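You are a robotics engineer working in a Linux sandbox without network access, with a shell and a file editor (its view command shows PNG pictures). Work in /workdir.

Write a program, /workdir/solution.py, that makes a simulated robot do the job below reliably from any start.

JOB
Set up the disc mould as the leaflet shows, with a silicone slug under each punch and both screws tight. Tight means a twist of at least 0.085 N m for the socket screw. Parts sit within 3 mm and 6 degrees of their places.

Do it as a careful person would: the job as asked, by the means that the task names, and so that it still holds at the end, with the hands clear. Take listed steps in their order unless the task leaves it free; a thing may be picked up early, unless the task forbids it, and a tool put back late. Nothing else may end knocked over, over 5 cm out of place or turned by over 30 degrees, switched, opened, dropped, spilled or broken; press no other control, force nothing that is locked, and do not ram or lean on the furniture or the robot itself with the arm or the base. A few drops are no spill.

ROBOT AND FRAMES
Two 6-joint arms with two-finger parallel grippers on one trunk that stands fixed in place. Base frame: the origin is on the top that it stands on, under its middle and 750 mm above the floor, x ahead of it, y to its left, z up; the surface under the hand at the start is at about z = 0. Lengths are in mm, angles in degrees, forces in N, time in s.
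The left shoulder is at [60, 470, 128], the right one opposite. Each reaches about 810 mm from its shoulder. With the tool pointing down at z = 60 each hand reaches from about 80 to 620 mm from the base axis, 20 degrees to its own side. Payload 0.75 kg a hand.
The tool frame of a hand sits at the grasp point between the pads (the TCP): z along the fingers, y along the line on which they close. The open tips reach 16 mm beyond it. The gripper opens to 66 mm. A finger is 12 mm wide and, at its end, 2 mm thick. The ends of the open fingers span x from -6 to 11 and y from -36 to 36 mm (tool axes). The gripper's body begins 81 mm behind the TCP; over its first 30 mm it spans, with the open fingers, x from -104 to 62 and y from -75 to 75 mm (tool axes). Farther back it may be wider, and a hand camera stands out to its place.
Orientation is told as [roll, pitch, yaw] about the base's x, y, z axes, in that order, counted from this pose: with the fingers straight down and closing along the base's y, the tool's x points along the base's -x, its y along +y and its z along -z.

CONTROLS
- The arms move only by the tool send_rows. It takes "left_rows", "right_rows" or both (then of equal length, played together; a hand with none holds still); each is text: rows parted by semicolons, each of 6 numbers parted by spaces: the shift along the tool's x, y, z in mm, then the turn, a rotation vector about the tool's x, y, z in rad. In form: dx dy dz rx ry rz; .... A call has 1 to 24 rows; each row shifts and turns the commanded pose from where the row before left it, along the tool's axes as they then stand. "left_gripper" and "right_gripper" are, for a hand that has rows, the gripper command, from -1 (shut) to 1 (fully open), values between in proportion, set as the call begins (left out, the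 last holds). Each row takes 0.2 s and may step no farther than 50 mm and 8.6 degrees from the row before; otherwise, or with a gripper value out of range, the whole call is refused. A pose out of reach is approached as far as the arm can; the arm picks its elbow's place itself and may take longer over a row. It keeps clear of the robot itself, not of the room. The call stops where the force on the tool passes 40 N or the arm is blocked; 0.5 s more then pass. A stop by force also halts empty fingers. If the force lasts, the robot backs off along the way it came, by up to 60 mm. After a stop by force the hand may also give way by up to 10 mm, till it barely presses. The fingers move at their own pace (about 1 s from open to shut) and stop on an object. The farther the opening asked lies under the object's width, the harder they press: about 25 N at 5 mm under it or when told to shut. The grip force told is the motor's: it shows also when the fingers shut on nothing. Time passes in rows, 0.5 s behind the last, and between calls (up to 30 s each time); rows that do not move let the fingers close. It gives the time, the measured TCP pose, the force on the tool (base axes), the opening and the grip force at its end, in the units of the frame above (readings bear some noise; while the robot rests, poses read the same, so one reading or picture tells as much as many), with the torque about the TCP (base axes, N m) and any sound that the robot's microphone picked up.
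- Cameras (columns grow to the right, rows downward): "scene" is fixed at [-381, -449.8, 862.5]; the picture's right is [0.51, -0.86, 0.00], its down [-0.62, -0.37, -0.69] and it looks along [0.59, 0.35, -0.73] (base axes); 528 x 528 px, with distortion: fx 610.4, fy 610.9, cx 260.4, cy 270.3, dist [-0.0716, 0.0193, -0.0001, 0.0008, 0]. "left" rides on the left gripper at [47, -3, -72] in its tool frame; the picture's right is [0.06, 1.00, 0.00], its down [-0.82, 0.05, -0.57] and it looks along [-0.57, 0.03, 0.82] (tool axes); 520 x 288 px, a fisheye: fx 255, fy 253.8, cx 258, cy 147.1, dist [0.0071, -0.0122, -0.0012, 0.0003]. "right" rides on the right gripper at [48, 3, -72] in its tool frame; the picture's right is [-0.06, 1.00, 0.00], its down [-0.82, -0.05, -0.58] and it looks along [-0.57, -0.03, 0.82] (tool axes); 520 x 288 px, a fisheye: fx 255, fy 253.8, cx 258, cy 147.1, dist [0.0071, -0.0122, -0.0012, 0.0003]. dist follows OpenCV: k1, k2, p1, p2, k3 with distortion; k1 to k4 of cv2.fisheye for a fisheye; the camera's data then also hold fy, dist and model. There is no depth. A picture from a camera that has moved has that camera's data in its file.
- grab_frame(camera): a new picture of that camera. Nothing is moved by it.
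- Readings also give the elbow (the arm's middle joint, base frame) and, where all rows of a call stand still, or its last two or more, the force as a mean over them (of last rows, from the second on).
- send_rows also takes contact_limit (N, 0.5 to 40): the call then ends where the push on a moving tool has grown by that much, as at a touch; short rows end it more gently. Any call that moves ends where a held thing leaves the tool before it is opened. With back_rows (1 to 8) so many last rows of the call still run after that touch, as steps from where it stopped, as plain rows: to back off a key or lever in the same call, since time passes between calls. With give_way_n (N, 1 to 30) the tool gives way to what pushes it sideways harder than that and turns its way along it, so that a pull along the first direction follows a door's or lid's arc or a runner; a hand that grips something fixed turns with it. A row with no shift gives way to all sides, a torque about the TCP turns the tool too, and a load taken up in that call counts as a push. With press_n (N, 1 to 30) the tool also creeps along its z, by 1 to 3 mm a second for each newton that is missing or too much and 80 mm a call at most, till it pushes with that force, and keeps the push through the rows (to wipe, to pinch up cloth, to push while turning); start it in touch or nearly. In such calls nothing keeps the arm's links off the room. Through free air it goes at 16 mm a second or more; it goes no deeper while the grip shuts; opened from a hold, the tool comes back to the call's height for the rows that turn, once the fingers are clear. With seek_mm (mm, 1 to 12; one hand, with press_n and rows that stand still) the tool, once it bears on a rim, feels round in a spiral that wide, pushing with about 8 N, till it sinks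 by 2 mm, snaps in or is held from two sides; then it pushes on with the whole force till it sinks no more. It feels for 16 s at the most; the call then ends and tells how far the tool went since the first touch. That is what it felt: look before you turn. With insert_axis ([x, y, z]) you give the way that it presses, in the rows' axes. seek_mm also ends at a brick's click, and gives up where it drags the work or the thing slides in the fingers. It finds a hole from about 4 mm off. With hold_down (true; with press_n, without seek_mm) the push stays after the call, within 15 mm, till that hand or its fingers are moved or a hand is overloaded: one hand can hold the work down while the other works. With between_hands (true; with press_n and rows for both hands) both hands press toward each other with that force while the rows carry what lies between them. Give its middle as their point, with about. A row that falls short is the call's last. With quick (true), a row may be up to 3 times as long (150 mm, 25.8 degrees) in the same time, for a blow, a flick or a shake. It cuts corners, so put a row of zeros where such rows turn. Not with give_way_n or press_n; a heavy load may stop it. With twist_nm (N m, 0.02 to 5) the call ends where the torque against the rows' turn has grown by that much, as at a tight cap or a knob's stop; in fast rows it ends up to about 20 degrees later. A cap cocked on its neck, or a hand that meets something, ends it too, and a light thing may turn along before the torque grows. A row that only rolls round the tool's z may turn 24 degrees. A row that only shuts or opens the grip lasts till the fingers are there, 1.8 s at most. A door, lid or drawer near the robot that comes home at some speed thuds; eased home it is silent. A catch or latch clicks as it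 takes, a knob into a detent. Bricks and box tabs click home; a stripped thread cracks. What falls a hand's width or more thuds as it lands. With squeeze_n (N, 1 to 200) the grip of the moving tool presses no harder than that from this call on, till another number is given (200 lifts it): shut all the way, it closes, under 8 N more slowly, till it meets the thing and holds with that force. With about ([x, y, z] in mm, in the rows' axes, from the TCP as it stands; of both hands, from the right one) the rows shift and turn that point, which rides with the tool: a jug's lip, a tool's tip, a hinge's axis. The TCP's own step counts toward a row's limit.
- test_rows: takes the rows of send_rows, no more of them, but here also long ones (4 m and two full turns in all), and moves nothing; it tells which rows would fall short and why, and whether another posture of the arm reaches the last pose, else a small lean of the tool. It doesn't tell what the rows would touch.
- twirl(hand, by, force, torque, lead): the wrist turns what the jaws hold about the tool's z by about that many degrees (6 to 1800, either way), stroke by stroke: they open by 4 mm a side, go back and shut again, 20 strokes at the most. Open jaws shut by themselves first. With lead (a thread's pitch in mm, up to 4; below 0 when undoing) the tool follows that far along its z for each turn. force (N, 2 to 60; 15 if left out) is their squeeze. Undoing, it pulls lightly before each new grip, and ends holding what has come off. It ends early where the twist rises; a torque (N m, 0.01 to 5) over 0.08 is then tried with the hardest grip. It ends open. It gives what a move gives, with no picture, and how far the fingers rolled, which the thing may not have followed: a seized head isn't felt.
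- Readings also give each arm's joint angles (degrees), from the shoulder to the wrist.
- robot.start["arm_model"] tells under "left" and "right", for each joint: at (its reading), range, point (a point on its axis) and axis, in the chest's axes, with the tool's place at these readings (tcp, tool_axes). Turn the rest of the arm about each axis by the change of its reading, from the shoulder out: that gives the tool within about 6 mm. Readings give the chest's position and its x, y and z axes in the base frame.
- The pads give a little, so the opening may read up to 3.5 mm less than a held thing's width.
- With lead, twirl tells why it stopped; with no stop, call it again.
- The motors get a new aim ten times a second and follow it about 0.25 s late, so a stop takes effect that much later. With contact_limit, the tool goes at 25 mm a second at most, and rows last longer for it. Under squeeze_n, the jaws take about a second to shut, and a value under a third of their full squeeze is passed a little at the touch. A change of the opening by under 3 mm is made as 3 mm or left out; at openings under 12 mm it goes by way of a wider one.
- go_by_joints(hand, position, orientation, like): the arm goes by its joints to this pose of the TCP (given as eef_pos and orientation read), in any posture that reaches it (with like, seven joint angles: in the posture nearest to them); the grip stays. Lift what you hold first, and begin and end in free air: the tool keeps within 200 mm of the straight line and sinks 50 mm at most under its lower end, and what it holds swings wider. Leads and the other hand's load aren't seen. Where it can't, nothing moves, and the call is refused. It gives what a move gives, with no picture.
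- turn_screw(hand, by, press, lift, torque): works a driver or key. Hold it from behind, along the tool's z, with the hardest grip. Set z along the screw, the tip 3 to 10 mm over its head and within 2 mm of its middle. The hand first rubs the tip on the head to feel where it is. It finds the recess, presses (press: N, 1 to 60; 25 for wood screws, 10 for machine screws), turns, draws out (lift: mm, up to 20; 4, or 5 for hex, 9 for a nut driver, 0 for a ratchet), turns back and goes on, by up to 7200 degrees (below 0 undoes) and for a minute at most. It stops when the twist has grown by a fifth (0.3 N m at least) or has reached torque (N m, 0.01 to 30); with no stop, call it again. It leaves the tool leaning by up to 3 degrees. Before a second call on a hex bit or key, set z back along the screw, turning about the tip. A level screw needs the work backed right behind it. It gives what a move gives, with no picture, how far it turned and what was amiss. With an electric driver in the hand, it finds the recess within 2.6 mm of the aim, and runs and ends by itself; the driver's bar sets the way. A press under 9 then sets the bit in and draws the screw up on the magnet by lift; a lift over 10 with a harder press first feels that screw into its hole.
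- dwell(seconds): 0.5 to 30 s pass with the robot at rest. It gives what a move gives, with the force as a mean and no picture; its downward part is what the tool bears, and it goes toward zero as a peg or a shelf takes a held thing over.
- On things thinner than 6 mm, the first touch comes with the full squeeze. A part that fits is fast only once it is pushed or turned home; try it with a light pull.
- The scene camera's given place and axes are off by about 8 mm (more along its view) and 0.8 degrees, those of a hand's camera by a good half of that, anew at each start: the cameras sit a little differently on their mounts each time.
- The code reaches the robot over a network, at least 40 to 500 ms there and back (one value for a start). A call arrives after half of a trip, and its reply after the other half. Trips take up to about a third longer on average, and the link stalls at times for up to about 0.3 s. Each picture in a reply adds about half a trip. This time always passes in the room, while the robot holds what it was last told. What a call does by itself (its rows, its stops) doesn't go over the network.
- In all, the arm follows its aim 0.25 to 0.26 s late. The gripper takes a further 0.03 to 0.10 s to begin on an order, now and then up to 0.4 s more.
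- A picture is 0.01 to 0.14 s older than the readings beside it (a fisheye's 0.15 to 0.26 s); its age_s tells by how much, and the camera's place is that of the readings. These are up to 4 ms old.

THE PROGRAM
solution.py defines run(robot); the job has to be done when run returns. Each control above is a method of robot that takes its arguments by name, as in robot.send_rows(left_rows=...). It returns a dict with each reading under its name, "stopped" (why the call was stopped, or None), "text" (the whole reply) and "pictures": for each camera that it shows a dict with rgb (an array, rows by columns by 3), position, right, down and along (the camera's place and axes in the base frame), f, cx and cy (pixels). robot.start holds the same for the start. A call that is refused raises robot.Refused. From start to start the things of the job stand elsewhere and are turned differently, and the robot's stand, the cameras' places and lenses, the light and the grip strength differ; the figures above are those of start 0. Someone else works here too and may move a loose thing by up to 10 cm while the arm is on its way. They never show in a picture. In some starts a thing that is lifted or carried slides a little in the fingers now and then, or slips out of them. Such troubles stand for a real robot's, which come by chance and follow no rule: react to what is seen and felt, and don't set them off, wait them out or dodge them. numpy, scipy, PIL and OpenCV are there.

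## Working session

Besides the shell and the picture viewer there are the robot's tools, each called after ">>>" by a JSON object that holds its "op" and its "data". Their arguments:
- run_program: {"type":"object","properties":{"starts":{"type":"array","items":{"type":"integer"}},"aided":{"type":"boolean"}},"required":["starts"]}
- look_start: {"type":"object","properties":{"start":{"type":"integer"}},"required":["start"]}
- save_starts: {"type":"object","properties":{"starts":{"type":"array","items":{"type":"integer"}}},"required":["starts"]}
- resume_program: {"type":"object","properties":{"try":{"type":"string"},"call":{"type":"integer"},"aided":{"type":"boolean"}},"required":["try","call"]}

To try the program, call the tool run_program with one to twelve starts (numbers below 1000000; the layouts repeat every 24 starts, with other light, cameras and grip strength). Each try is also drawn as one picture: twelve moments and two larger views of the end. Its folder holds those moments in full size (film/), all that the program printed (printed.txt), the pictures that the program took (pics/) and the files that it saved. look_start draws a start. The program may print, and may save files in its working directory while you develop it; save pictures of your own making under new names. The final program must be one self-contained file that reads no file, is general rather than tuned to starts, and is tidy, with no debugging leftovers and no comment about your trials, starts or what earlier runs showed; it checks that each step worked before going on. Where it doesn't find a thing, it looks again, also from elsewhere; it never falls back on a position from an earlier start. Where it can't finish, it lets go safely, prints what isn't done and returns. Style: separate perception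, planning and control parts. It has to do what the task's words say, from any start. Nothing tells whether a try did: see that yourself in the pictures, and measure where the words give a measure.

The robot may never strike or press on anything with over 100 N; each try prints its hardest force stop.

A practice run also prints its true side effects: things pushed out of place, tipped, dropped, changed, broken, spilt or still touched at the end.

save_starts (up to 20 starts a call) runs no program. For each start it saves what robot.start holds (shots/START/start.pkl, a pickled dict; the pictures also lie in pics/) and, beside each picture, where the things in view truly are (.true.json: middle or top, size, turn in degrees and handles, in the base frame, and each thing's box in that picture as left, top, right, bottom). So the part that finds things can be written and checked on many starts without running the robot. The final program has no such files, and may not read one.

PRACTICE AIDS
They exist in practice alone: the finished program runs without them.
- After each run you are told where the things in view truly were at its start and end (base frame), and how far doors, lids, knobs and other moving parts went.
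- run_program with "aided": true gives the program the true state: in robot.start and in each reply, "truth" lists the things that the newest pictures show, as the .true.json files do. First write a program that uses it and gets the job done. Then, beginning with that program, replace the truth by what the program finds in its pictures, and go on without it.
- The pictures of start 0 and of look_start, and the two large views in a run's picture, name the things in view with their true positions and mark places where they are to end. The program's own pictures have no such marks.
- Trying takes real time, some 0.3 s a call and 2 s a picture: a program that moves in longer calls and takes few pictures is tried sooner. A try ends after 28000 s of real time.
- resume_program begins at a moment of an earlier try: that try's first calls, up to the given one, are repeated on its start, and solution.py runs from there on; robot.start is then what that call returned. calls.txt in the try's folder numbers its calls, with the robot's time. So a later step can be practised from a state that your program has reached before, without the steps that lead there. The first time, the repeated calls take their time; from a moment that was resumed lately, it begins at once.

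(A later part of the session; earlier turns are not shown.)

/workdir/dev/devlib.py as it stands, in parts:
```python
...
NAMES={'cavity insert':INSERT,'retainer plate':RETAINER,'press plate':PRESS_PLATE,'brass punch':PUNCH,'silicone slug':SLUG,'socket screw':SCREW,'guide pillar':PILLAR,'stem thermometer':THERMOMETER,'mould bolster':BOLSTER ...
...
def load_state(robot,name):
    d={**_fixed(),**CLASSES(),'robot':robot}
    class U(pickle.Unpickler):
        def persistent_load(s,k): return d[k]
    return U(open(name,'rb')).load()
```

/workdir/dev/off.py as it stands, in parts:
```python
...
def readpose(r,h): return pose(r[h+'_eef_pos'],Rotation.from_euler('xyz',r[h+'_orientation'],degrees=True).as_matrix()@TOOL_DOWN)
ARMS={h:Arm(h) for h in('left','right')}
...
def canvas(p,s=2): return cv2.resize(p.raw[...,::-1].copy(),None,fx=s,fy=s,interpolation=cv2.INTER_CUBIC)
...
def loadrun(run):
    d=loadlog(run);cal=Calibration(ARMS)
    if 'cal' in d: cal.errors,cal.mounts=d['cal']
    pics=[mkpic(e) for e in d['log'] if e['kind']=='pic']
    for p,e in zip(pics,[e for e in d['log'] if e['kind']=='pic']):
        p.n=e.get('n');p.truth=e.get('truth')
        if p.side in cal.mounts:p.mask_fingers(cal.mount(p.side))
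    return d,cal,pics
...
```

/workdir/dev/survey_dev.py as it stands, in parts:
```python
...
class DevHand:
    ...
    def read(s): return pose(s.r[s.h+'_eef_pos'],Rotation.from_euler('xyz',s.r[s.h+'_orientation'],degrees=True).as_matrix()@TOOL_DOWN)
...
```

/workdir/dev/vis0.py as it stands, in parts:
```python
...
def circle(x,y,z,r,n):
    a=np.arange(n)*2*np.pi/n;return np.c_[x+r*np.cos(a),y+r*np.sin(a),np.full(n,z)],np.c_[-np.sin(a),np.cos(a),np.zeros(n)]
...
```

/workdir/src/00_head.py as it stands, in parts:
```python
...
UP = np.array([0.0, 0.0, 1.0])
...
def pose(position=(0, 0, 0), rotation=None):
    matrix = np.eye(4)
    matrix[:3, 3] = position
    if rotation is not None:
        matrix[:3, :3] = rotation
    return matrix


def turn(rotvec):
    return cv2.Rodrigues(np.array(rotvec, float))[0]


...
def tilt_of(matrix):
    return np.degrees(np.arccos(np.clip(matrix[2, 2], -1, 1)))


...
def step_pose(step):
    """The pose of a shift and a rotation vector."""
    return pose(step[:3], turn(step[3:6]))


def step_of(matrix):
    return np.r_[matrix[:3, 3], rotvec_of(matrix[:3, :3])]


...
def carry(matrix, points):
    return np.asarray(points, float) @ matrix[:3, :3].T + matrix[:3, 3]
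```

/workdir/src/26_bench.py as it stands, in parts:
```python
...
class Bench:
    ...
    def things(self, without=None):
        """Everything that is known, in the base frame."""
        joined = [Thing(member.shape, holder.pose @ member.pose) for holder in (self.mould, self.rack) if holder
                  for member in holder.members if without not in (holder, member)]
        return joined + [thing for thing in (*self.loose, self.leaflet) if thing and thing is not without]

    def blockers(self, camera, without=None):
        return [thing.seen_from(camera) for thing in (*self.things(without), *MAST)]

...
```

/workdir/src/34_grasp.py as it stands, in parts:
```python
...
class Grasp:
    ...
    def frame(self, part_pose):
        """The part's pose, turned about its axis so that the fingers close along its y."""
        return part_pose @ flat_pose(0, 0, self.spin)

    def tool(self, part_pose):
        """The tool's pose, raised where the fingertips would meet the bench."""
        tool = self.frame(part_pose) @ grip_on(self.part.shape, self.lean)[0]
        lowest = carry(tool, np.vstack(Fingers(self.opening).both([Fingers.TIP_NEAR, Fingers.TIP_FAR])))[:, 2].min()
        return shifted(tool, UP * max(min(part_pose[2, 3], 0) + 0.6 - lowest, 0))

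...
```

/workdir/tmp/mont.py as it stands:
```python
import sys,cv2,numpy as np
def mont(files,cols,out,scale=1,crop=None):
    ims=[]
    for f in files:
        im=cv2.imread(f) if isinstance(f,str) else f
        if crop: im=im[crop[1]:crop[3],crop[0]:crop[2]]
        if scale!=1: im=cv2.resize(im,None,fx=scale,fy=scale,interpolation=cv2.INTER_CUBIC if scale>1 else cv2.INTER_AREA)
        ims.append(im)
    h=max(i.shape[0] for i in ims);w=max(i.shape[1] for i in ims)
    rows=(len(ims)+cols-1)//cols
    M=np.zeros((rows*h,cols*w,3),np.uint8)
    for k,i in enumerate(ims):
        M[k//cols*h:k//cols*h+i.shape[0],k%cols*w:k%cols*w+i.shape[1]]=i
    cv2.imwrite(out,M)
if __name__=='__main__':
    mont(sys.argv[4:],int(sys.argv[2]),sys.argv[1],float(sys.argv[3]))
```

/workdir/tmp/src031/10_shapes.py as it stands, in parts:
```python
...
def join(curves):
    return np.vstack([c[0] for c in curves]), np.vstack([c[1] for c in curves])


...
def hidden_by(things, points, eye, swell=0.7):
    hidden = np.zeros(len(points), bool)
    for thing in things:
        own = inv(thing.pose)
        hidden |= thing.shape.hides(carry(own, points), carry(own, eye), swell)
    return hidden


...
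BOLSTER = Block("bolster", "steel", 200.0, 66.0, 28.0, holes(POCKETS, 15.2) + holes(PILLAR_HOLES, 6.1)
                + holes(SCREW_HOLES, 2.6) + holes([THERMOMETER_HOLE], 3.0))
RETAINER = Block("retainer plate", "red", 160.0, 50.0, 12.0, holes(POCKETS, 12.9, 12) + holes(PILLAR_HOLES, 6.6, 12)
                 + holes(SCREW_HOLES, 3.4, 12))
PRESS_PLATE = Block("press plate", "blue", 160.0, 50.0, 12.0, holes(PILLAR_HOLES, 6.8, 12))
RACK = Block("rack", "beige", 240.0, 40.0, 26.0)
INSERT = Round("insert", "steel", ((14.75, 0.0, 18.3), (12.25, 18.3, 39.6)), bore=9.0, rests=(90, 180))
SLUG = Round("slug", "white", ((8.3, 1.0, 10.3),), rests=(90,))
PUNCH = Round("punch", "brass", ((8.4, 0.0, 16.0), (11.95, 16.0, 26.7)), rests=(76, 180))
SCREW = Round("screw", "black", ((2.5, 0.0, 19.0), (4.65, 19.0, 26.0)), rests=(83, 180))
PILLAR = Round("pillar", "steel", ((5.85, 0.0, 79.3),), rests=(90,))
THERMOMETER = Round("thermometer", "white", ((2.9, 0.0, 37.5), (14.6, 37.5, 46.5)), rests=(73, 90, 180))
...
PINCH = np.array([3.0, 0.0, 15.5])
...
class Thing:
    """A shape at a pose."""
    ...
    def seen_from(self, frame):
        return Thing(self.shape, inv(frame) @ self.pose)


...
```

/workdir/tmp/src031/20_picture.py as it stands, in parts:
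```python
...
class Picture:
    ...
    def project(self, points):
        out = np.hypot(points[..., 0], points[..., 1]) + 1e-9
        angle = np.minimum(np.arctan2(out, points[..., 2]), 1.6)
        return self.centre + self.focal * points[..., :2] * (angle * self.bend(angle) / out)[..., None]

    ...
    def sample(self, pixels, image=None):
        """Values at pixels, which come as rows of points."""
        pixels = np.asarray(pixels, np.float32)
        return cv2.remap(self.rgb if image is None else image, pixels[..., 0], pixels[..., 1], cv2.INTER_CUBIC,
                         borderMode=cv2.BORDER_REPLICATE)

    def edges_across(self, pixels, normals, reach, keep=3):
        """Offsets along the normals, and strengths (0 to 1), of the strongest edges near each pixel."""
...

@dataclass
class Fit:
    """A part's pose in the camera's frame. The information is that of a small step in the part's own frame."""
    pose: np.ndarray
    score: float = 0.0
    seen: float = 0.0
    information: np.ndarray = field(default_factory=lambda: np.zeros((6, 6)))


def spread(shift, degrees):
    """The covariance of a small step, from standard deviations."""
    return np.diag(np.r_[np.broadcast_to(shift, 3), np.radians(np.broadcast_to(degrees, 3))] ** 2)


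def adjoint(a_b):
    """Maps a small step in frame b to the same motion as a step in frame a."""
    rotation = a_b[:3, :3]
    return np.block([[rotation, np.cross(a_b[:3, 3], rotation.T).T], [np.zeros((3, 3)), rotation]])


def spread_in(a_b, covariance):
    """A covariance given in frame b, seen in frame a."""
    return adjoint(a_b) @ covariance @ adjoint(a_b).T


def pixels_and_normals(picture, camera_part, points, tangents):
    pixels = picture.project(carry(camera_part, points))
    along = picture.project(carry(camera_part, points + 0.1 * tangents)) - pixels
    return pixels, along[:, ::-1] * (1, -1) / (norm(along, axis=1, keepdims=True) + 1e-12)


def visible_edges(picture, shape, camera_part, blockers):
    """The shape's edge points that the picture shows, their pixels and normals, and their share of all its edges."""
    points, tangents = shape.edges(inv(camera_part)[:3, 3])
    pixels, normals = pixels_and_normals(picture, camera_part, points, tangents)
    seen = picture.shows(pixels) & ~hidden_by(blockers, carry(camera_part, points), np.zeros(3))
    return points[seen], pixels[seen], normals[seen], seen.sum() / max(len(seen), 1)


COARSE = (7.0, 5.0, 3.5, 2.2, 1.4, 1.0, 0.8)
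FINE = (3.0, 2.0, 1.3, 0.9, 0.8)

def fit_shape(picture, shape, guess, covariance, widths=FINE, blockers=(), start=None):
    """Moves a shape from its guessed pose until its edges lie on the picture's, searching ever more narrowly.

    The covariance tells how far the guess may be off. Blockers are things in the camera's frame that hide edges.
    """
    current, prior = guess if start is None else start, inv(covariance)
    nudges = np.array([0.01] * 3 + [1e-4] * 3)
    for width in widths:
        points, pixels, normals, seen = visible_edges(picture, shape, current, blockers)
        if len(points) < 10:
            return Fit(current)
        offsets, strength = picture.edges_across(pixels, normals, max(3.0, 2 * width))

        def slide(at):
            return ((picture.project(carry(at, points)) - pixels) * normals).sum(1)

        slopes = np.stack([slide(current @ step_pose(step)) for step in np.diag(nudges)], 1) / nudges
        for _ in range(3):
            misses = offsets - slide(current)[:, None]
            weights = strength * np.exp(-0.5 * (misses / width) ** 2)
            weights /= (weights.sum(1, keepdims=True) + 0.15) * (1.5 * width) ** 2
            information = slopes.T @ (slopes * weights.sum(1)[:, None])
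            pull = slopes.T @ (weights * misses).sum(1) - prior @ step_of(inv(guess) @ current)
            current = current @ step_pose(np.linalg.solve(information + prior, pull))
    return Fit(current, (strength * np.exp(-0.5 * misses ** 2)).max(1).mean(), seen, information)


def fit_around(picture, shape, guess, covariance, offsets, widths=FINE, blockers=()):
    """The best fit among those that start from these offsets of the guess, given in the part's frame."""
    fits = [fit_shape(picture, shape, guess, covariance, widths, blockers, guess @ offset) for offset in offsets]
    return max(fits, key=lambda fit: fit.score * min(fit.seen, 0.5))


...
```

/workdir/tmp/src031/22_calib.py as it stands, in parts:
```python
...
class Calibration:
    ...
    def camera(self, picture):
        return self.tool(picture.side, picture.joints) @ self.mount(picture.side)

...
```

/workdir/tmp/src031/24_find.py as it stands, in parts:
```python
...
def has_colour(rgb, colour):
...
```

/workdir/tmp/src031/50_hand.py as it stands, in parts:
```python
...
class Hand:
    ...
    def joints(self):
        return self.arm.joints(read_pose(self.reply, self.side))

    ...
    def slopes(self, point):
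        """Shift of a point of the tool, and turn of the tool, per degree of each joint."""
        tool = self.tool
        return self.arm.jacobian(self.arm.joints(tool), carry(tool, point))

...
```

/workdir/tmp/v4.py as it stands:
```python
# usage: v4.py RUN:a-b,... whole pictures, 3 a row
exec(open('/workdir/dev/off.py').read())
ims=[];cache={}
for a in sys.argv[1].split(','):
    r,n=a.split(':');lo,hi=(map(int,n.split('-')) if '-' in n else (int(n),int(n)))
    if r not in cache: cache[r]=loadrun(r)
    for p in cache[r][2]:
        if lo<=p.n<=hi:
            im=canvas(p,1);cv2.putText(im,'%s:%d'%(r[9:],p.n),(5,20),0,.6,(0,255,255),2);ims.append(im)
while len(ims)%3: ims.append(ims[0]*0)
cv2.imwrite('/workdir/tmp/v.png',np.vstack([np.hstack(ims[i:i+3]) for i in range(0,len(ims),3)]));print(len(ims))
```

View /workdir/tmp/v.png

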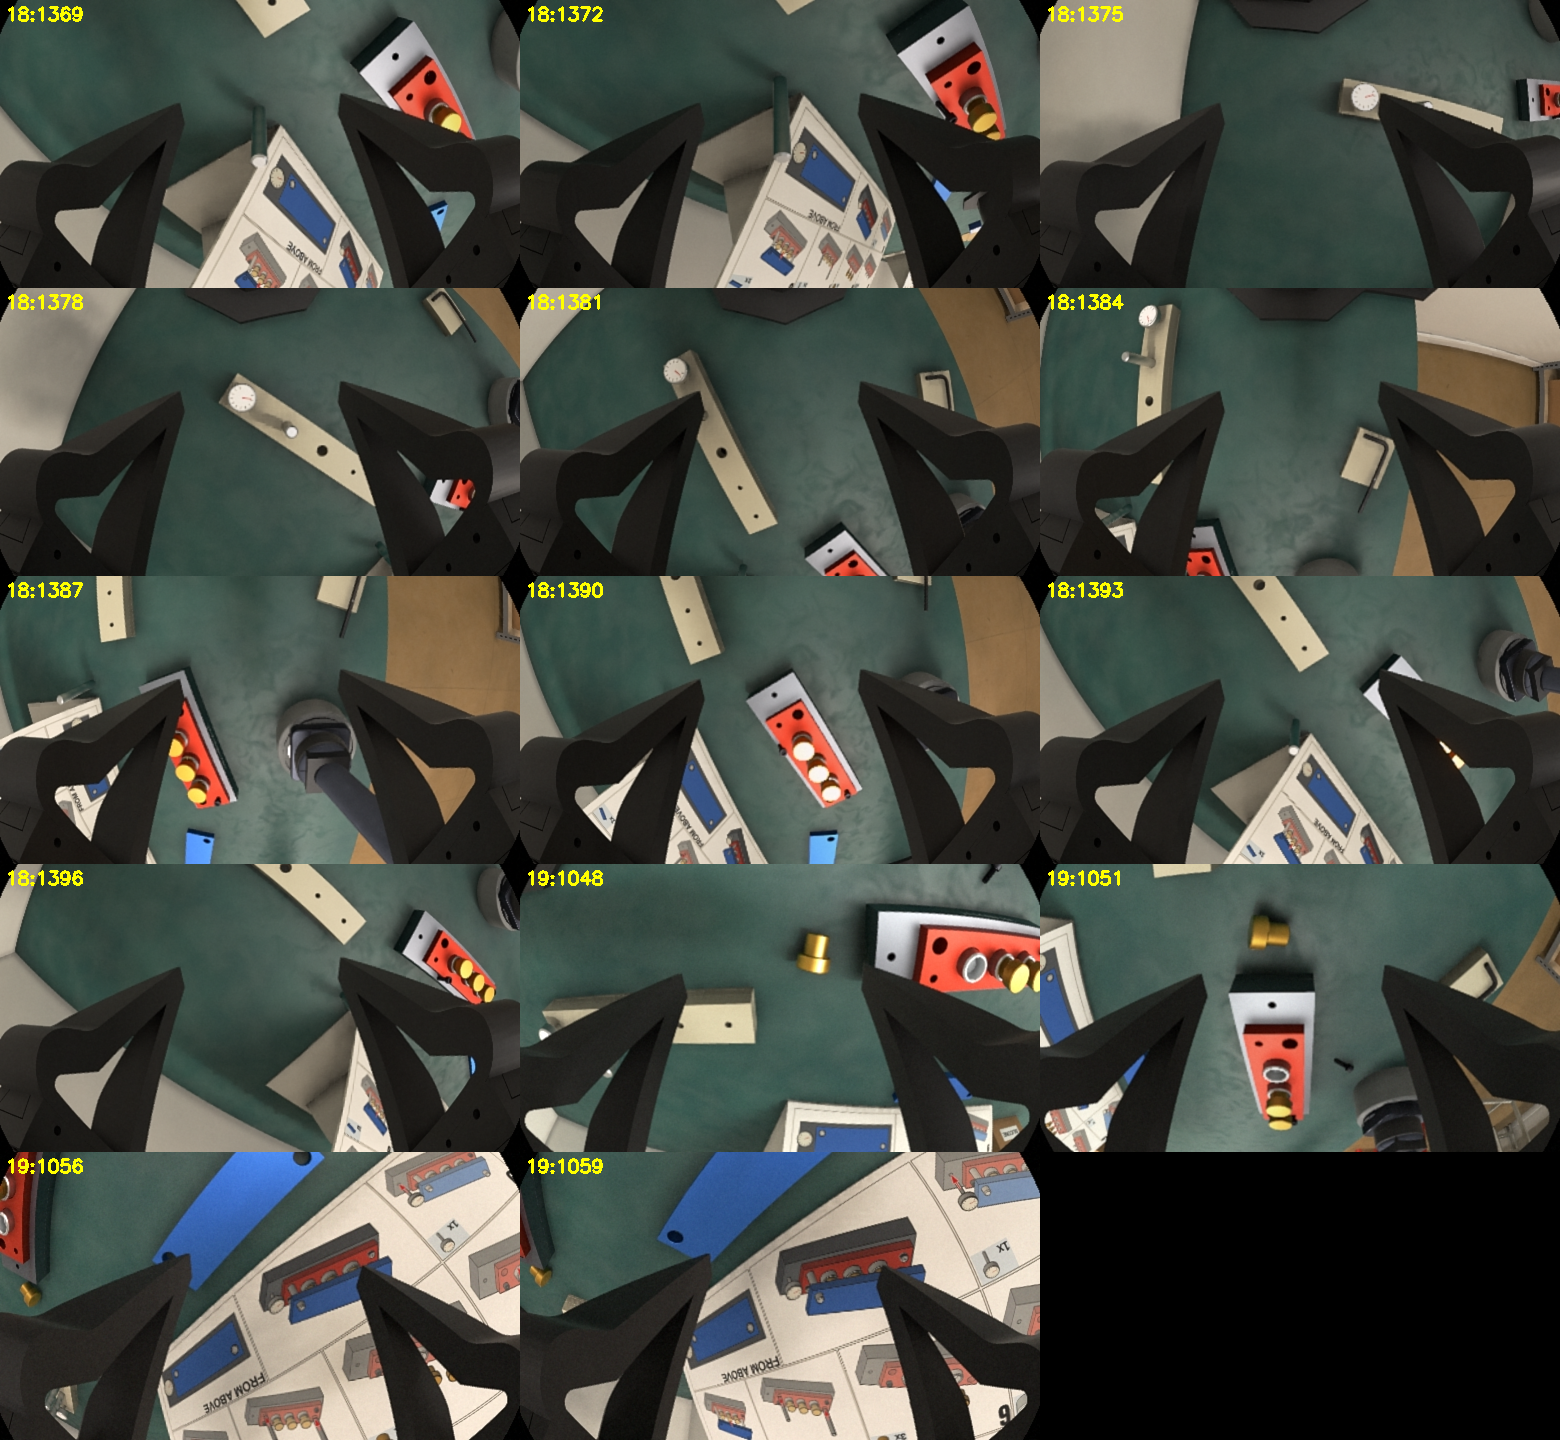

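```bash
cd /workdir && cat > tmp/tr.py <<'E'
# usage: tr.py RUN a b : trace of calls
exec(open('/workdir/dev/off.py').read())
d,cal,pics=loadrun(sys.argv[1]);a,b=int(sys.argv[2]),int(sys.argv[3])
for e in d['log']:
    if a<=e['n']<=b and e['kind']!='pic':
        h='left' if 'left_rows' in e['k'] or e['k'].get('hand')=='left' else 'right';r=e['r'];j=ARMS[h].joints(readpose(r,h));T=cal.tool(h,j)
        print(e['n'],e['kind'][:4],h[0],len(e['k'].get(h+'_rows','').split(';')),carry(T,PINCH).round(1),j.round(1),np.round(r[h+'_ft_force']),r[h+'_finger_gap'],(r['stopped'] or '')[:50],*[l for l in r['text'].split('\n') if 'short' in l or 'reach' in l][:1])
E
f(){ awk -v a=$2 -v b=$3 '$1>=a && $1<=b' runs/033_start$1/notes.txt | grep -v 'gap \|group\|==' | cut -c1-150; python tmp/tr.py 033_start$1 $4 $3 | cut -c1-200; echo; }; f 1 172 191 182; f 22 400 420 411; f 23 488 505 496; f 2 670 687 678
```

```text
 175      sunk 1.9 lag 4.7 12.1
 175   sunk to 9.9
 179   judge 0.77 0.81 [-0.16  0.02  0.65  0.07 -0.03 -0.  ]
 179  take insert left -16 285 [ 78.61 351.48   0.  ] 0
 183   spare insert 0.71 1.00 [-0.37  1.03  0.17  0.18 -0.03 -0.  ]
 185   spare insert 0.75 1.00 [ 0.36  0.18  0.29 -0.07  0.04 -0.  ]
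 191 TROUBLE Trouble the fingers do not get to the insert
182 send l 13 [ 81.1 338.6  68. ] [ 79.2 -23.6 144.1  -0.3  76.8   2.9] [ 1. -6. -2.] 42.3 
184 send l 3 [ 80.3 346.9  47.8] [ 79.1 -21.6 147.4  -0.5  72.4   3. ] [ 1. -1.  4.] 42.3 
186 send l 6 [ 78.6 352.8  24.2] [ 79.2 -18.8 151.   -0.3  66.    2.6] [ 0. -1.  4.] 42.3 
187 send l 1 [ 78.1 353.5  23.7] [ 79.3 -18.8 151.1  -0.3  66.    2.6] [ 2. -2.  1.] 42.3 
188 send l 1 [ 78.1 352.1  25.4] [ 79.3 -19.6 151.2  -0.2  66.    2.6] [ 2. -6. -4.] 42.3 
189 send l 1 [ 78.1 352.5  25.4] [ 79.3 -19.6 151.2  -0.2  66.1   2.6] [ 1. -4. -1.] 42.3 
190 send l 1 [ 78.1 353.1  25. ] [ 79.3 -19.3 151.1  -0.3  66.1   2.5] [0. 0. 1.] 42.3 
191 send l 1 [ 78.4 351.   26.2] [ 79.2 -20.1 151.2  -0.2  65.8   2.2] [-0. -1. -3.] 42.3 

 406   spare screw 0.29 0.64 [ 0.37  0.09  0.   -0.    0.01  0.  ]
 406   spare screw 0.20 0.62 [-1.72 -0.62 -0.04  0.   -0.02  0.  ]
 406 cands screw [([273.0, -117.0], 0, 0, 0.76)]
 406  take screw right 0 60 [ 273.31 -117.42    0.  ] 0
 410   spare screw 0.67 1.00 [-0.32 -0.06 -0.01  0.05 -0.03 -0.  ]
 412   spare screw 0.75 1.00 [ 0.03  0.28 -0.01  0.02 -0.06 -0.  ]
 420 TROUBLE Trouble the fingers do not get to the screw
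411 send r 3 [ 273.9 -115.9   31.9] [59.2 19.  99.7 -1.6 59.8 -3.5] [2. 2. 4.] 27.0 
413 send r 4 [ 274.3 -116.7   18. ] [ 59.3  20.3 100.8  -1.9  57.5  -3.5] [-0. -0.  3.] 27.0 
414 send r 1 [ 272.7 -119.2   15.9] [ 59.3  20.5 101.   -1.8  57.9  -3.9] [-1. -2.  2.] 27.0 
415 send r 1 [ 273.2 -117.4   16.5] [ 59.3  20.5 100.9  -1.8  57.7  -3.8] [ 4.  7. -3.] 27.0 
416 send r 1 [ 273.3 -117.3   16.7] [ 59.3  20.4 100.9  -1.8  57.6  -3.8] [ 3.  4. -5.] 27.0 
417 send r 1 [ 273.1 -117.7   17.4] [ 59.3  20.3 101.   -1.8  57.6  -3.9] [ 1.  3. -6.] 27.0 
418 send r 1 [ 274.1 -116.2   20.3] [ 59.3  19.9 100.9  -1.9  57.5  -3.8] [ 5.  8. -2.] 27.0 
419 send r 1 [ 274.6 -116.1   20.3] [ 59.3  19.9 100.9  -2.   57.4  -3.6] [2. 0. 1.] 27.0 
420 send r 1 [ 274.9 -115.3   19.9] [ 59.3  19.9 100.9  -2.   57.1  -3.6] [2. 4. 1.] 27.0 

 491   judge slug 0.47
 491  take slug right -24 345 [ 163.36 -367.49    0.  ] 0
 495   spare slug 0.99 1.00 [ 0.53  0.04 -0.    0.    0.    0.  ]
 497   spare slug 0.95 1.00 [ 0.35 -0.05 -0.03  0.   -0.    0.  ]
 505 TROUBLE Trouble the fingers do not get to the slug
496 send r 3 [ 170.4 -369.2   18.7] [ 20.4 -10.5 147.3  17.5  63.3  28. ] [ 1. -1.  5.] 34.8 
498 send r 4 [ 170.1 -369.2   18.5] [ 20.3 -10.4 147.3  17.6  63.3  27.9] [1. 0. 4.] 34.8  right hand out of reach, approached as far as the arm can: row 1 (row 1: the arm would meet the robot's body;
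499 send r 1 [ 168.  -367.1   14.8] [ 21.6  -9.5 147.5  17.6  62.5  28.4] [-1. -1.  2.] 34.8 
500 send r 1 [ 167.8 -366.7   12.1] [ 22.1  -8.8 147.5  17.4  61.9  28.2] [-2. -2.  1.] 34.8 
501 send r 1 [ 166.9 -365.9   10.5] [ 22.5  -8.3 147.5  17.5  61.7  28.2] [-1. -1.  3.] 34.8 
502 send r 1 [ 165.9 -366.1    8.8] [ 22.6  -7.6 147.4  17.5  61.6  28.3] [2. 1. 4.] 34.8 
503 send r 1 [ 166.1 -365.9    8. ] [ 22.7  -7.4 147.4  17.5  61.3  28.3] [1. 0. 4.] 34.8 
504 send r 1 [ 164.7 -366.2    6.8] [ 22.8  -7.  147.5  17.5  61.3  28.6] [-1. -2.  0.] 34.8 
505 send r 1 [ 171.9 -365.8   22.1] [ 22.3  -9.8 145.8  16.7  64.7  29.1] [-1.  1. -6.] 34.8 

 673 cands slug [([30.0, -85.0], 0, 0, 0.79)]
 673  take slug right 0 75 [ 29.97 -84.59   0.  ] 0
 677   spare slug 0.90 1.00 [ 0.24 -0.07 -0.04  0.01 -0.02  0.  ]
 679   spare slug 0.87 1.00 [ 0.06  0.04 -0.12  0.02 -0.01  0.  ]
 687 TROUBLE Trouble the fingers do not get to the slug
678 send r 3 [ 30.  -81.5  32.7] [ 94.4  15.4 106.1  -1.1  56.   19.6] [ 0. -1.  3.] 34.9  right hand out of reach, approached as far as the arm can: row 1 (row 1: the arm would meet the robot's body;
680 send r 6 [ 29.6 -79.6  34.8] [ 94.5  15.4 105.6  -1.1  56.2  19.7] [-1. -0.  3.] 34.9  right hand out of reach, approached as far as the arm can: row 4 (row 4: the arm would meet the robot's body;
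681 send r 1 [ 29.6 -79.7  34.5] [ 94.5  15.5 105.6  -1.1  56.3  19.7] [ 0. -0.  3.] 34.9  right hand out of reach, approached as far as the arm can: row 1 (row 1: the arm would meet the robot's body;
682 send r 1 [ 29.6 -79.8  34.3] [ 94.5  15.5 105.6  -1.1  56.3  19.7] [-1.  1.  3.] 34.9  right hand out of reach, approached as far as the arm can: row 1 (row 1: the arm would meet the robot's body;
683 send r 1 [ 29.4 -79.8  34.2] [ 94.5  15.5 105.6  -1.1  56.3  19.7] [-0.  1.  3.] 34.9  right hand out of reach, approached as far as the arm can: row 1 (row 1: the arm would meet the robot's body;
684 send r 1 [ 29.4 -79.9  34. ] [ 94.5  15.5 105.7  -1.1  56.2  19.7] [-0.  1.  4.] 34.9  right hand out of reach, approached as far as the arm can: row 1 (row 1: the arm would meet the robot's body;
685 send r 1 [ 29.4 -80.1  33.8] [ 94.5  15.5 105.7  -1.1  56.2  19.7] [ 0. -1.  2.] 34.9  right hand out of reach, approached as far as the arm can: row 1 (row 1: the arm would meet the robot's body;
686 send r 1 [ 29.5 -80.3  33.4] [ 94.5  15.5 105.7  -1.1  56.2  19.7] [-0. -0.  2.] 34.9  right hand out of reach, approached as far as the arm can: row 1 (row 1: the arm would meet the robot's body;
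687 send r 2 [ 28.5 -77.7  87.6] [ 94.6   9.8 102.4  -1.1  62.6  19.6] [-1.  2. -5.] 34.9 
```

```bash
cd /workdir && f(){ awk -v a=$2 -v b=$3 '$1>=a && $1<=b' runs/033_start$1/notes.txt | grep -v 'gap \|==\|  spare screw 0.[0-4]' | cut -c1-170; echo; }; f 19 496 626 | tail -22; f 2 301 392; python tmp/v4.py 033_start19:330-340,033_start19:497-504,033_start2:310-325
```

```text
 533 cands screw []
 533 cands screw []
 559 cands screw []
 559 cands screw [([414.0, 196.0], 83, -91, 0.04)]
 565 cands screw []
 588   group rack 0.77 0.70 [-0.15  0.43  0.51  0.26  0.17  0.1 ]
 588   group rack 0.81 0.67 [-0.47  0.05  0.23  0.38  0.1  -0.16]
 588   group rack 0.64 0.20 [-0.88  0.41 -0.29  0.1  -0.08  0.09]
 588   group rack 0.74 0.26 [-0.35  0.11  1.64  0.02  0.06  0.09]
 588   group rack 0.76 0.32 [ 0.26  0.46  1.67 -0.12  0.18  0.15]
 588   group rack 0.77 0.70 [-0.1   0.45  0.42  0.27  0.12  0.1 ]
 588   group rack 0.81 0.67 [-0.49  0.02  0.31  0.4   0.08 -0.12]
 588   group rack 0.76 0.26 [-0.58  0.42  0.69  0.03  0.01  0.09]
 588   group rack 0.78 0.32 [-0.45  0.56  0.97 -0.06  0.02  0.18]
 588 cands screw []
 588 cands screw [([27.0, -220.0], 0, 0, 0.13), ([408.0, 34.0], 83, -89, 0.08)]
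 588 cands screw []
 596 cands screw []
 596 TROUBLE Absent no screw is in sight
 598 TROUBLE MouldMoved the mould is not where it was
 624 TROUBLE MouldMoved the mould is not where it was

 301 FORCED DROP screw 0 [ 253.92 -221.71   61.14]
 303 TROUBLE Trouble DROP
 315   group rack 0.78 0.32 [ 0.43 -0.47  2.12  0.1   0.04  0.01]
 315   group rack 0.67 0.23 [ 0.78 -0.18  1.42  0.02 -0.01 -0.  ]
 315   group rack 0.77 0.32 [ 0.22  0.03  1.13  0.25 -0.01 -0.03]
 315   group rack 0.68 0.23 [ 0.29  0.34  0.72  0.   -0.12  0.18]
 315 cands screw []
 315 cands screw [([229.0, -178.0], 83, -36, 0.7)]
 321 cands screw [([229.0, -178.0], 83, -37, 0.55)]
 321  take screw right 80 0 [ 219.13 -170.72    2.48] 83
 325 TROUBLE Absent the screw is not where it was
 336   group rack 0.69 0.28 [ 0.16 -0.01  1.26  0.19  0.01  0.06]
 336 cands screw []
 336 cands screw [([229.0, -104.0], 83, 131, 0.33)]
 345 cands screw [([230.0, -104.0], 83, 133, 0.84)]
 345  take screw right -48 180 [ 238.38 -113.33    2.48] 83
 350   spare screw 0.76 1.00 [ 0.17 -0.86  0.05 -0.02 -0.02 -1.33]
 352   spare screw 0.73 1.00 [-0.34 -1.01 -0.02  0.03  0.03 -1.79]
 361   shut 8.7 32.7 [-1.26  2.17  0.35]
 363   held 0.74 0.61 [-0.18  0.03 -0.13 -0.37 -1.06 -0.65] slid 0.61 [-1.1  -0.13  3.33 -0.25 10.15 -0.57] 8.7 
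 366   held 0.78 0.61 [-0.13  0.07 -0.12 -0.3  -0.78 -0.53] slid 0.87 [-0.94 -0.08  3.9   0.14 17.01  0.35] 8.5 ADOPT
 366   group bolster 0.77 0.30 [-0.75 -0.21 -0.46 -0.26 -0.25 -0.2 ]
 366   target 0.95 0.22 [-0.05 -0.12 -0.03]
 366 TROUBLE Trouble the screw has turned in the fingers
 369   held 0.90 0.55 [-0.02  0.02  0.03  0.02  0.73  0.02] slid 0.92 [-0.3   0.07  0.45 -0.09  2.17 -0.06] 8.5 
 372   held 0.76 0.58 [-0.14 -0.14  0.01  0.07  0.71  0.04] slid 0.79 [-0.45 -0.2   0.45  0.23  2.16  0.17] 8.5 
 372   group bolster 0.83 0.38 [-0.14 -0.26  0.19 -0.21 -0.12 -0.01]
 372   target 0.94 0.18 [-0.18 -0.04 -0.02]
 374   held 0.54 0.58 [-0.15 -0.09 -0.01  0.03  0.28  0.  ] slid 0.61 [-0.1  -0.   -4.04 -0.03 -1.95 -0.05] 8.5 
 374   group bolster 0.87 0.35 [ 0.2   0.23 -0.3  -0.37 -0.31 -0.16]
 374   target 0.93 0.17 [-0.16 -0.08 -0.01]
 374   peck (0, 0) [-0.13  1.61  9.78  0.84  0.23  0.26]
 385      sunk 10.1 lag 3.5 10.6
 387      sunk 8.9 lag 4.5 11.7
 392      sunk -1.8 lag 2.6 6.1
 392   sunk to 22.2

12
```

View /workdir/tmp/v.png

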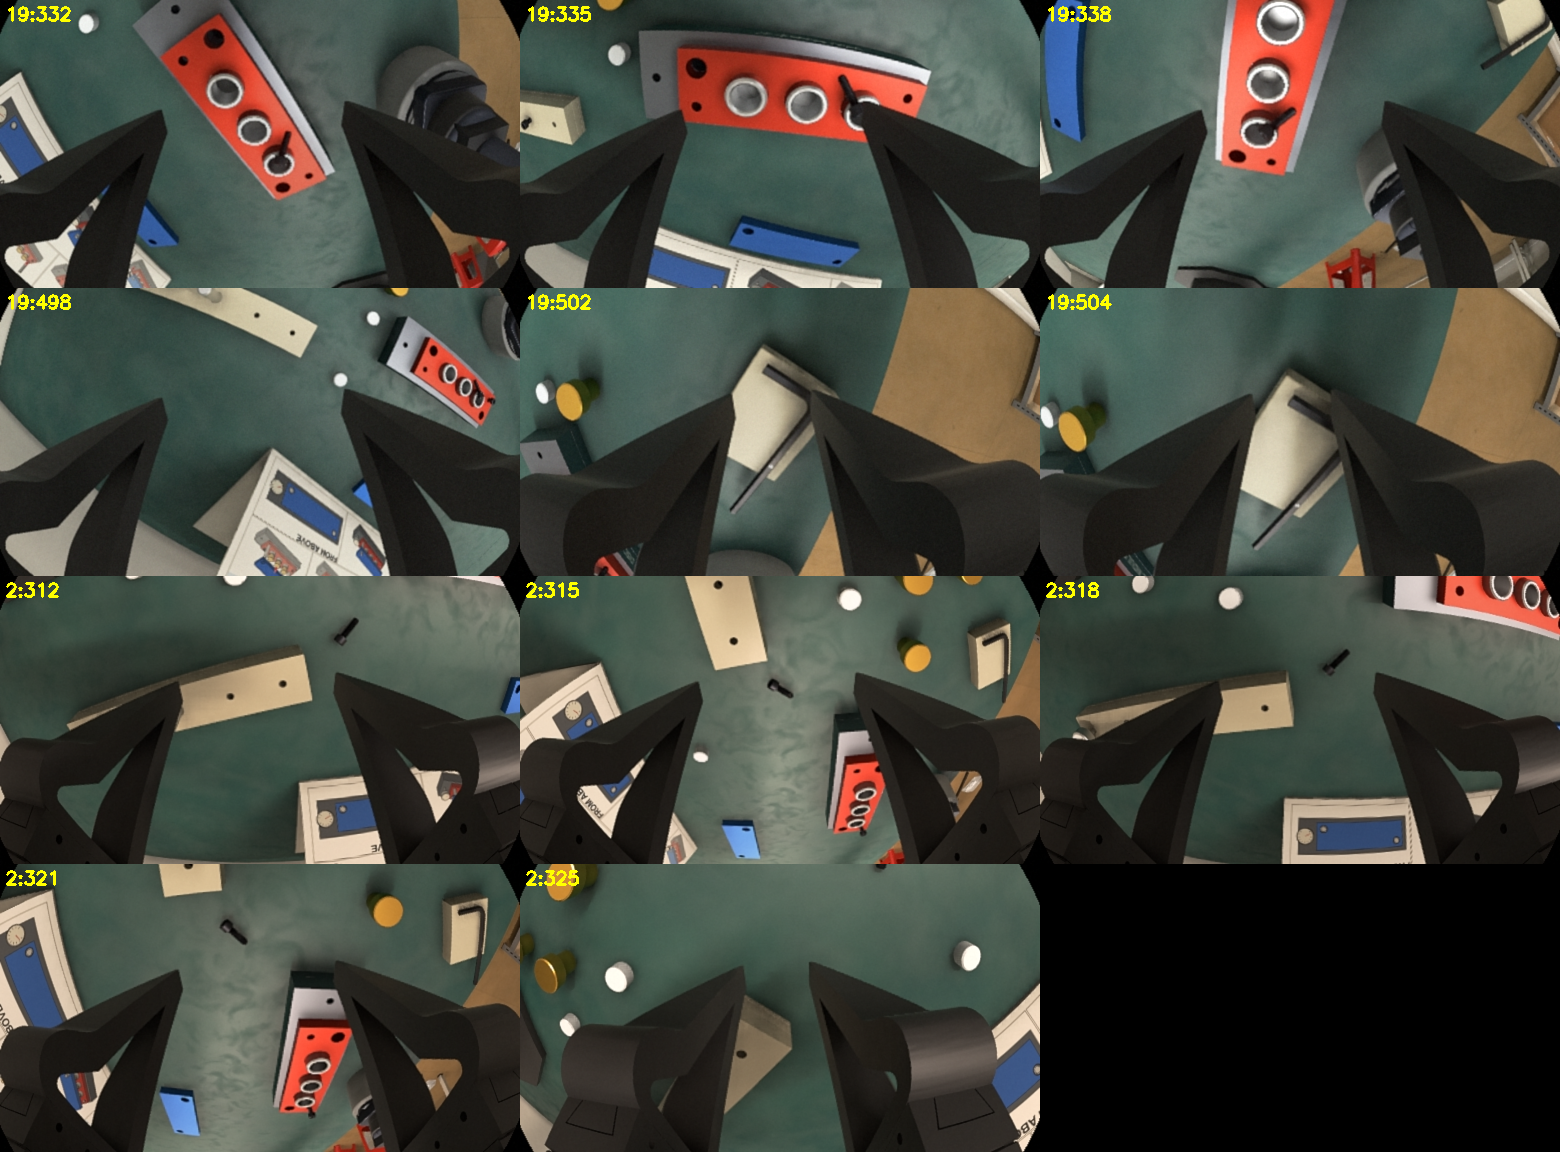

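```bash
cd /workdir && cp -r src tmp/src033 && python - <<'E'
import re
p='src/20_picture.py';s=open(p).read()
a=s.index('def fit_shape(');b=s.index('def fit_around(')
new='''@dataclass
class View:
    """A picture with its camera's pose in some frame. Blockers are things in the camera's frame that hide edges."""
    picture: Picture
    camera: np.ndarray
    blockers: list


class Edges:
    """The edges that a view shows within about a width, in pixels, of those of a shape at a pose."""

    NUDGES = np.array([0.01] * 3 + [1e-4] * 3)

    def __init__(self, view, shape, at, width):
        self.picture, self.frame, self.width = view.picture, inv(view.camera), width
        self.points, self.pixels, self.normals, self.seen = visible_edges(self.picture, shape, self.frame @ at, view.blockers)
        self.usable = len(self.points) >= 10
        if self.usable:
            self.offsets, self.strength = self.picture.edges_across(self.pixels, self.normals, max(3.0, 2 * width))
            self.slopes = np.stack([self.slide(at @ step_pose(step)) for step in np.diag(self.NUDGES)], 1) / self.NUDGES

    def slide(self, at):
        return ((self.picture.project(carry(self.frame @ at, self.points)) - self.pixels) * self.normals).sum(1)

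    def pull(self, at):
        """The information and the pull that these edges have on a step from this pose."""
        misses = self.offsets - self.slide(at)[:, None]
        weights = self.strength * np.exp(-0.5 * (misses / self.width) ** 2)
        weights /= (weights.sum(1, keepdims=True) + 0.15) * (1.5 * self.width) ** 2
        return self.slopes.T @ (self.slopes * weights.sum(1)[:, None]), self.slopes.T @ (weights * misses).sum(1)

    def score(self, at):
        return (self.strength * np.exp(-0.5 * (self.offsets - self.slide(at)[:, None]) ** 2)).max(1).mean()


def fit_views(views, shape, guess, covariance, widths=FINE, start=None):
    """Moves a shape from its guessed pose until its edges lie on those of the views, searching ever more narrowly.

    The covariance tells how far the guess may be off.
    """
    current, prior = guess if start is None else start, inv(covariance)
    for width in widths:
        found = [edges for edges in (Edges(view, shape, current, width) for view in views) if edges.usable]
        if not found:
            return Fit(current)
        for _ in range(3):
            information, pull = map(sum, zip(*(edges.pull(current) for edges in found)))
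            pull = pull - prior @ step_of(inv(guess) @ current)
            current = current @ step_pose(np.linalg.solve(information + prior, pull))
    seen = [edges.seen for edges in found]
    return Fit(current, np.average([edges.score(current) for edges in found], weights=seen), sum(seen), information)


def fit_shape(picture, shape, guess, covariance, widths=FINE, blockers=(), start=None):
    """A fit to one picture, in its camera's frame."""
    return fit_views([View(picture, pose(), blockers)], shape, guess, covariance, widths, start)


'''
s=s[:a]+new+s[b:]
s=s.replace('''    """A part's pose in the camera's frame. The information is that of a small step in the part's own frame."""''','''    """A part's pose, how well its edges match and what share of them is seen.

    The information is that of a small step in the part's own frame.
    """''')
open(p,'w').write(s)
E
cat > src/25_astray.py <<'E'


# ======================================================================================================
# Perception: finding a part that has been dropped, in whatever pose
# ======================================================================================================

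UNSEEN = 0.3   # the strangeness of a pixel that tells nothing


def strangeness(view, shape):
    """For each pixel, from 0 to 1: whether it may show a part of this shape that is not among the known things."""
    picture = view.picture
    rows, columns = picture.lens.shape
    rays = 700 * picture.rays(np.dstack(np.meshgrid(np.arange(columns), np.arange(rows))).reshape(-1, 2).astype(float))

    def covered(things, swell):
        return hidden_by(things, rays, np.zeros(3), swell).reshape(rows, columns)

    plain = [thing for thing in view.blockers if thing.shape in (BOLSTER, RETAINER, PRESS_PLATE, RACK)]
    far = (rays @ view.camera[2, :3] > -0.4 * 700).reshape(rows, columns)
    blind = (picture.clear == 0) | far | covered([thing for thing in view.blockers if thing not in plain], 2.5)
    if isinstance(shape, Block):
        return np.where(blind, UNSEEN, has_colour(picture.rgb, shape.colour)).astype(np.float32)
    known = blind.astype(np.uint8)
    for thing in plain:
        known |= covered([thing], 2.5) & ~covered([thing], -2.5)
        for pixel in visible_edges(picture, thing.shape, thing.pose, ())[1]:
            cv2.circle(known, tuple(map(int, np.round(pixel))), 4, 1, -1)
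    slope = sum((cv2.Sobel(picture.rgb, -1, *order, scale=0.125) ** 2).sum(2) for order in ((0, 1), (1, 0)))
    edges = np.clip(2 * slope / (slope + 6.0 ** 2) - 0.6, 0, 1) * (cv2.dilate(known, np.ones((3, 3))) == 0)
    across = int(1.5 * shape.radius * picture.focal[0] / view.camera[2, 3]) | 1
    filled = cv2.morphologyEx(edges, cv2.MORPH_CLOSE, cv2.getStructuringElement(cv2.MORPH_ELLIPSE, (across, across)))
    return np.maximum(filled, UNSEEN * known).astype(np.float32)


class Search:
    """A random search for the poses at which a shape covers what is strange in all the views."""

    def __init__(self, views, shape):
        self.views, self.shape = views, shape
        self.maps = [strangeness(view, shape) for view in views]
        self.random = np.random.default_rng(0)
        skin = shape.skin() - UP * shape.height / 2
        self.body = 0.9 * skin[np.linspace(0, len(skin) - 1, 40).astype(int)]

    def rate(self, middles, turns, blur):
        """How well each pose does. The middles are raised so that the shape stays out of the bench."""
        offsets = self.body @ turns.as_matrix().transpose(0, 2, 1)
        middles[:, 2] = np.maximum(middles[:, 2], -offsets[..., 2].min(1) / 0.9)
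        total = 0
        for view, strange in zip(self.views, self.maps):
            pixels = view.picture.project(carry(inv(view.camera), middles[:, None] + offsets))
            total = total + np.log(view.picture.sample(pixels, cv2.GaussianBlur(strange, (0, 0), blur)).mean(1) + 0.1)
        return total - len(self.views) * (np.log(UNSEEN + 0.1) + 0.002 * middles[:, 2])

    def places(self, low, high, count):
        """The middles that do best within these bounds, well apart from each other."""
        middles = np.vstack([self.random.uniform((*low, -40), (*high, 85), (30000, 3))
                             for _ in range(int(np.prod(high - low) / 200 ** 2) + 1)])
        rates = np.hstack([self.rate(part, Rotation.random(len(part), random_state=self.random), 3.0)
                           for part in np.split(middles, len(middles) // 10000)])
        places = []
        while len(places) < count and rates.max() > -0.2:
            places.append(middles[rates.argmax()])
            rates[norm((middles - places[-1])[:, :2], axis=1) < 35] = -np.inf
        return places

    def poses(self, place, count=2000, keep=60):
        """The poses that do best near a place, each also end over end."""
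        size = norm(self.body, axis=1).max()
        middles = place + self.random.normal(0, 5 + size / 4, (count, 3))
        turns = Rotation.random(count, random_state=self.random)
        for scatter in (6.0, 4.0, 3.0, 2.0, 1.5, 1.0):
            best = np.resize(np.argsort(-self.rate(middles, turns, scatter / 2 + 1))[:keep], count)
            noise = self.random.normal(0, scatter, (2, count, 3)) * (np.arange(count) >= keep)[:, None]
            middles, turns = middles[best] + noise[0], Rotation.from_rotvec(noise[1] / size) * turns[best]
        flips = [pose(rotation=turn((angle, 0, 0))) @ pose(-UP * self.shape.height / 2) for angle in (0, np.pi)]
        return [pose(middles[k], turns[k].as_matrix()) @ flip for k in range(0, keep, keep // 10) for flip in flips]


def fit_astray(views, shape, seeds):
    """The best fit to all the views among those that start from these poses, and from others around the best."""
    middle = pose(UP * shape.height / 2)
    covariance = spread_in(middle, spread(8, 20))

    def best_of(starts):
        return max((fit_views(views, shape, start, covariance, COARSE) for start in starts), key=lambda fit: fit.score)

    best = best_of(seeds)
    steps = [np.zeros(6), *np.diag([0, 0, 0, 0.4, 0.4, 0])[3:5], *np.diag([0, 0, 0, -0.4, -0.4, 0])[3:5],
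             *np.outer((-0.25, 0.25), [0, 0, shape.height, 0, 0, 0])]
    return best_of([best.pose @ middle @ step_pose(step) @ inv(middle) for step in steps])
E
cat > tmp/as.py <<'E'
# offline test of the astray search on recorded drops
exec(open('/workdir/dev/off.py').read())
for f in ('50_hand','52_insert','60_fitter','70_job'): exec(open('/workdir/src/%s.py'%f).read())
exec(open('/workdir/dev/devlib.py').read())
def note(*a): pass
CASES=[(0,142,INSERT),(0,655,PUNCH),(0,792,PILLAR),(1,237,INSERT),(2,312,SCREW),(2,421,SLUG),(2,785,PUNCH),(2,1017,PILLAR),(17,108,INSERT),(18,145,INSERT),(18,1369,PILLAR),(19,332,SCREW),(19,1048,PUNCH),(19,1407,PILLAR),
(20,145,INSERT),(20,403,SCREW),(21,306,SCREW),(21,511,SLUG),(21,696,PUNCH),(21,984,THERMOMETER),(22,397,SCREW),(22,593,SLUG),(22,886,PILLAR),(22,1712,PRESS_PLATE),(23,627,PUNCH),(23,851,PILLAR)]
def bench_at(run,n):
    fs=[(int(f[:-4].split('_')[-1]),f) for f in glob.glob('/workdir/runs/%s/state*_*.pkl'%run)]
    return load_state(None,max(x for x in fs if x[0]<n)[1]).bench
def case(c):
    s,n,shape=c;run='033_start%d'%s;d,cal,pics=loadrun(run);b=bench_at(run,n);ps=[p for p in pics if n<=p.n<=n+9]
    if shape is PRESS_PLATE: b.loose=[]
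    T=[t for p in ps for t in p.truth if NAMES.get(t['name']) is shape and all(norm(x.middle-t['centre'])>7 for x in b.things())]
    t=T[0] if T else None
    C=[cal.camera(p) for p in ps];views=[View(p,c,b.blockers(c)+[k.seen_from(c) for k in b.keys]) for p,c in zip(ps,C)]
    return s,n,shape,b,views,t
def one(k):
    s,n,shape,b,views,t=case(CASES[k]);t0=time.time();place=np.array(t['centre'][:2] if t else (230,-178))+(20,-15)
    S=Search(views,shape);out=[]
    for pl in S.places(place-100,place+100,3):
        f=fit_astray(views,shape,S.poses(pl));th=Thing(shape,f.pose)
        out.append('%s %.2f %.1f t%d'%(((th.middle-t['centre']) if t else th.middle).round().astype(int).tolist(),f.score,f.seen,tilt_of(f.pose)))
    ims=[np.hstack([canvas(v.picture,1),cv2.cvtColor((m*255).astype(np.uint8),cv2.COLOR_GRAY2BGR)]) for v,m in zip(views,S.maps)]
    cv2.imwrite('/workdir/tmp/as%d.png'%k,np.vstack(ims))
    return '%d s%d %s %dv t%s %.0fs: '%(k,s,shape.name[:6],len(views),t and t['tilt'],time.time()-t0)+' | '.join(out)
if __name__=='__main__':
    from multiprocessing import Pool
    cv2.setNumThreads(1)
    for l in Pool(8).map(one,list(map(int,sys.argv[1:])) or range(len(CASES)),1): print(l)
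E
nproc; OMP_NUM_THREADS=1 OPENBLAS_NUM_THREADS=1 timeout 560 python tmp/as.py
```

```text
2
```

```bash
cd /workdir && pkill -f tmp/as.py; sed -i 's/Pool(8).map(one,\(.*\),1): print(l)/Pool(2).imap(one,\1,1): print(l,flush=True)/' tmp/as.py && OMP_NUM_THREADS=1 OPENBLAS_NUM_THREADS=1 timeout 500 python tmp/as.py 3 4 7 8
```

```text
3 s1 insert 4v t0 9s: [7, 0, -6] 0.83 2.4 t176 | [59, 148, -22] 0.46 1.6 t162 | [-79, 152, -23] 0.61 0.9 t72
4 s2 screw 4v t10 9s: [83, 25, -46] 0.32 3.0 t73 | [83, -20, -53] 0.33 4.0 t51 | [117, 31, -48] 0.25 3.5 t75
7 s2 pillar 4v t0 6s: [-2, -134, -44] 0.60 0.8 t134 | [3, -131, -45] 0.00 0.0 t94 | [-33, 59, -45] 0.00 0.0 t89
8 s17 insert 4v t0 10s: [-39, 23, -16] 0.45 3.7 t145 | [-39, 23, -16] 0.46 3.8 t146 | [-32, 30, 4] 0.67 4.0 t48
```

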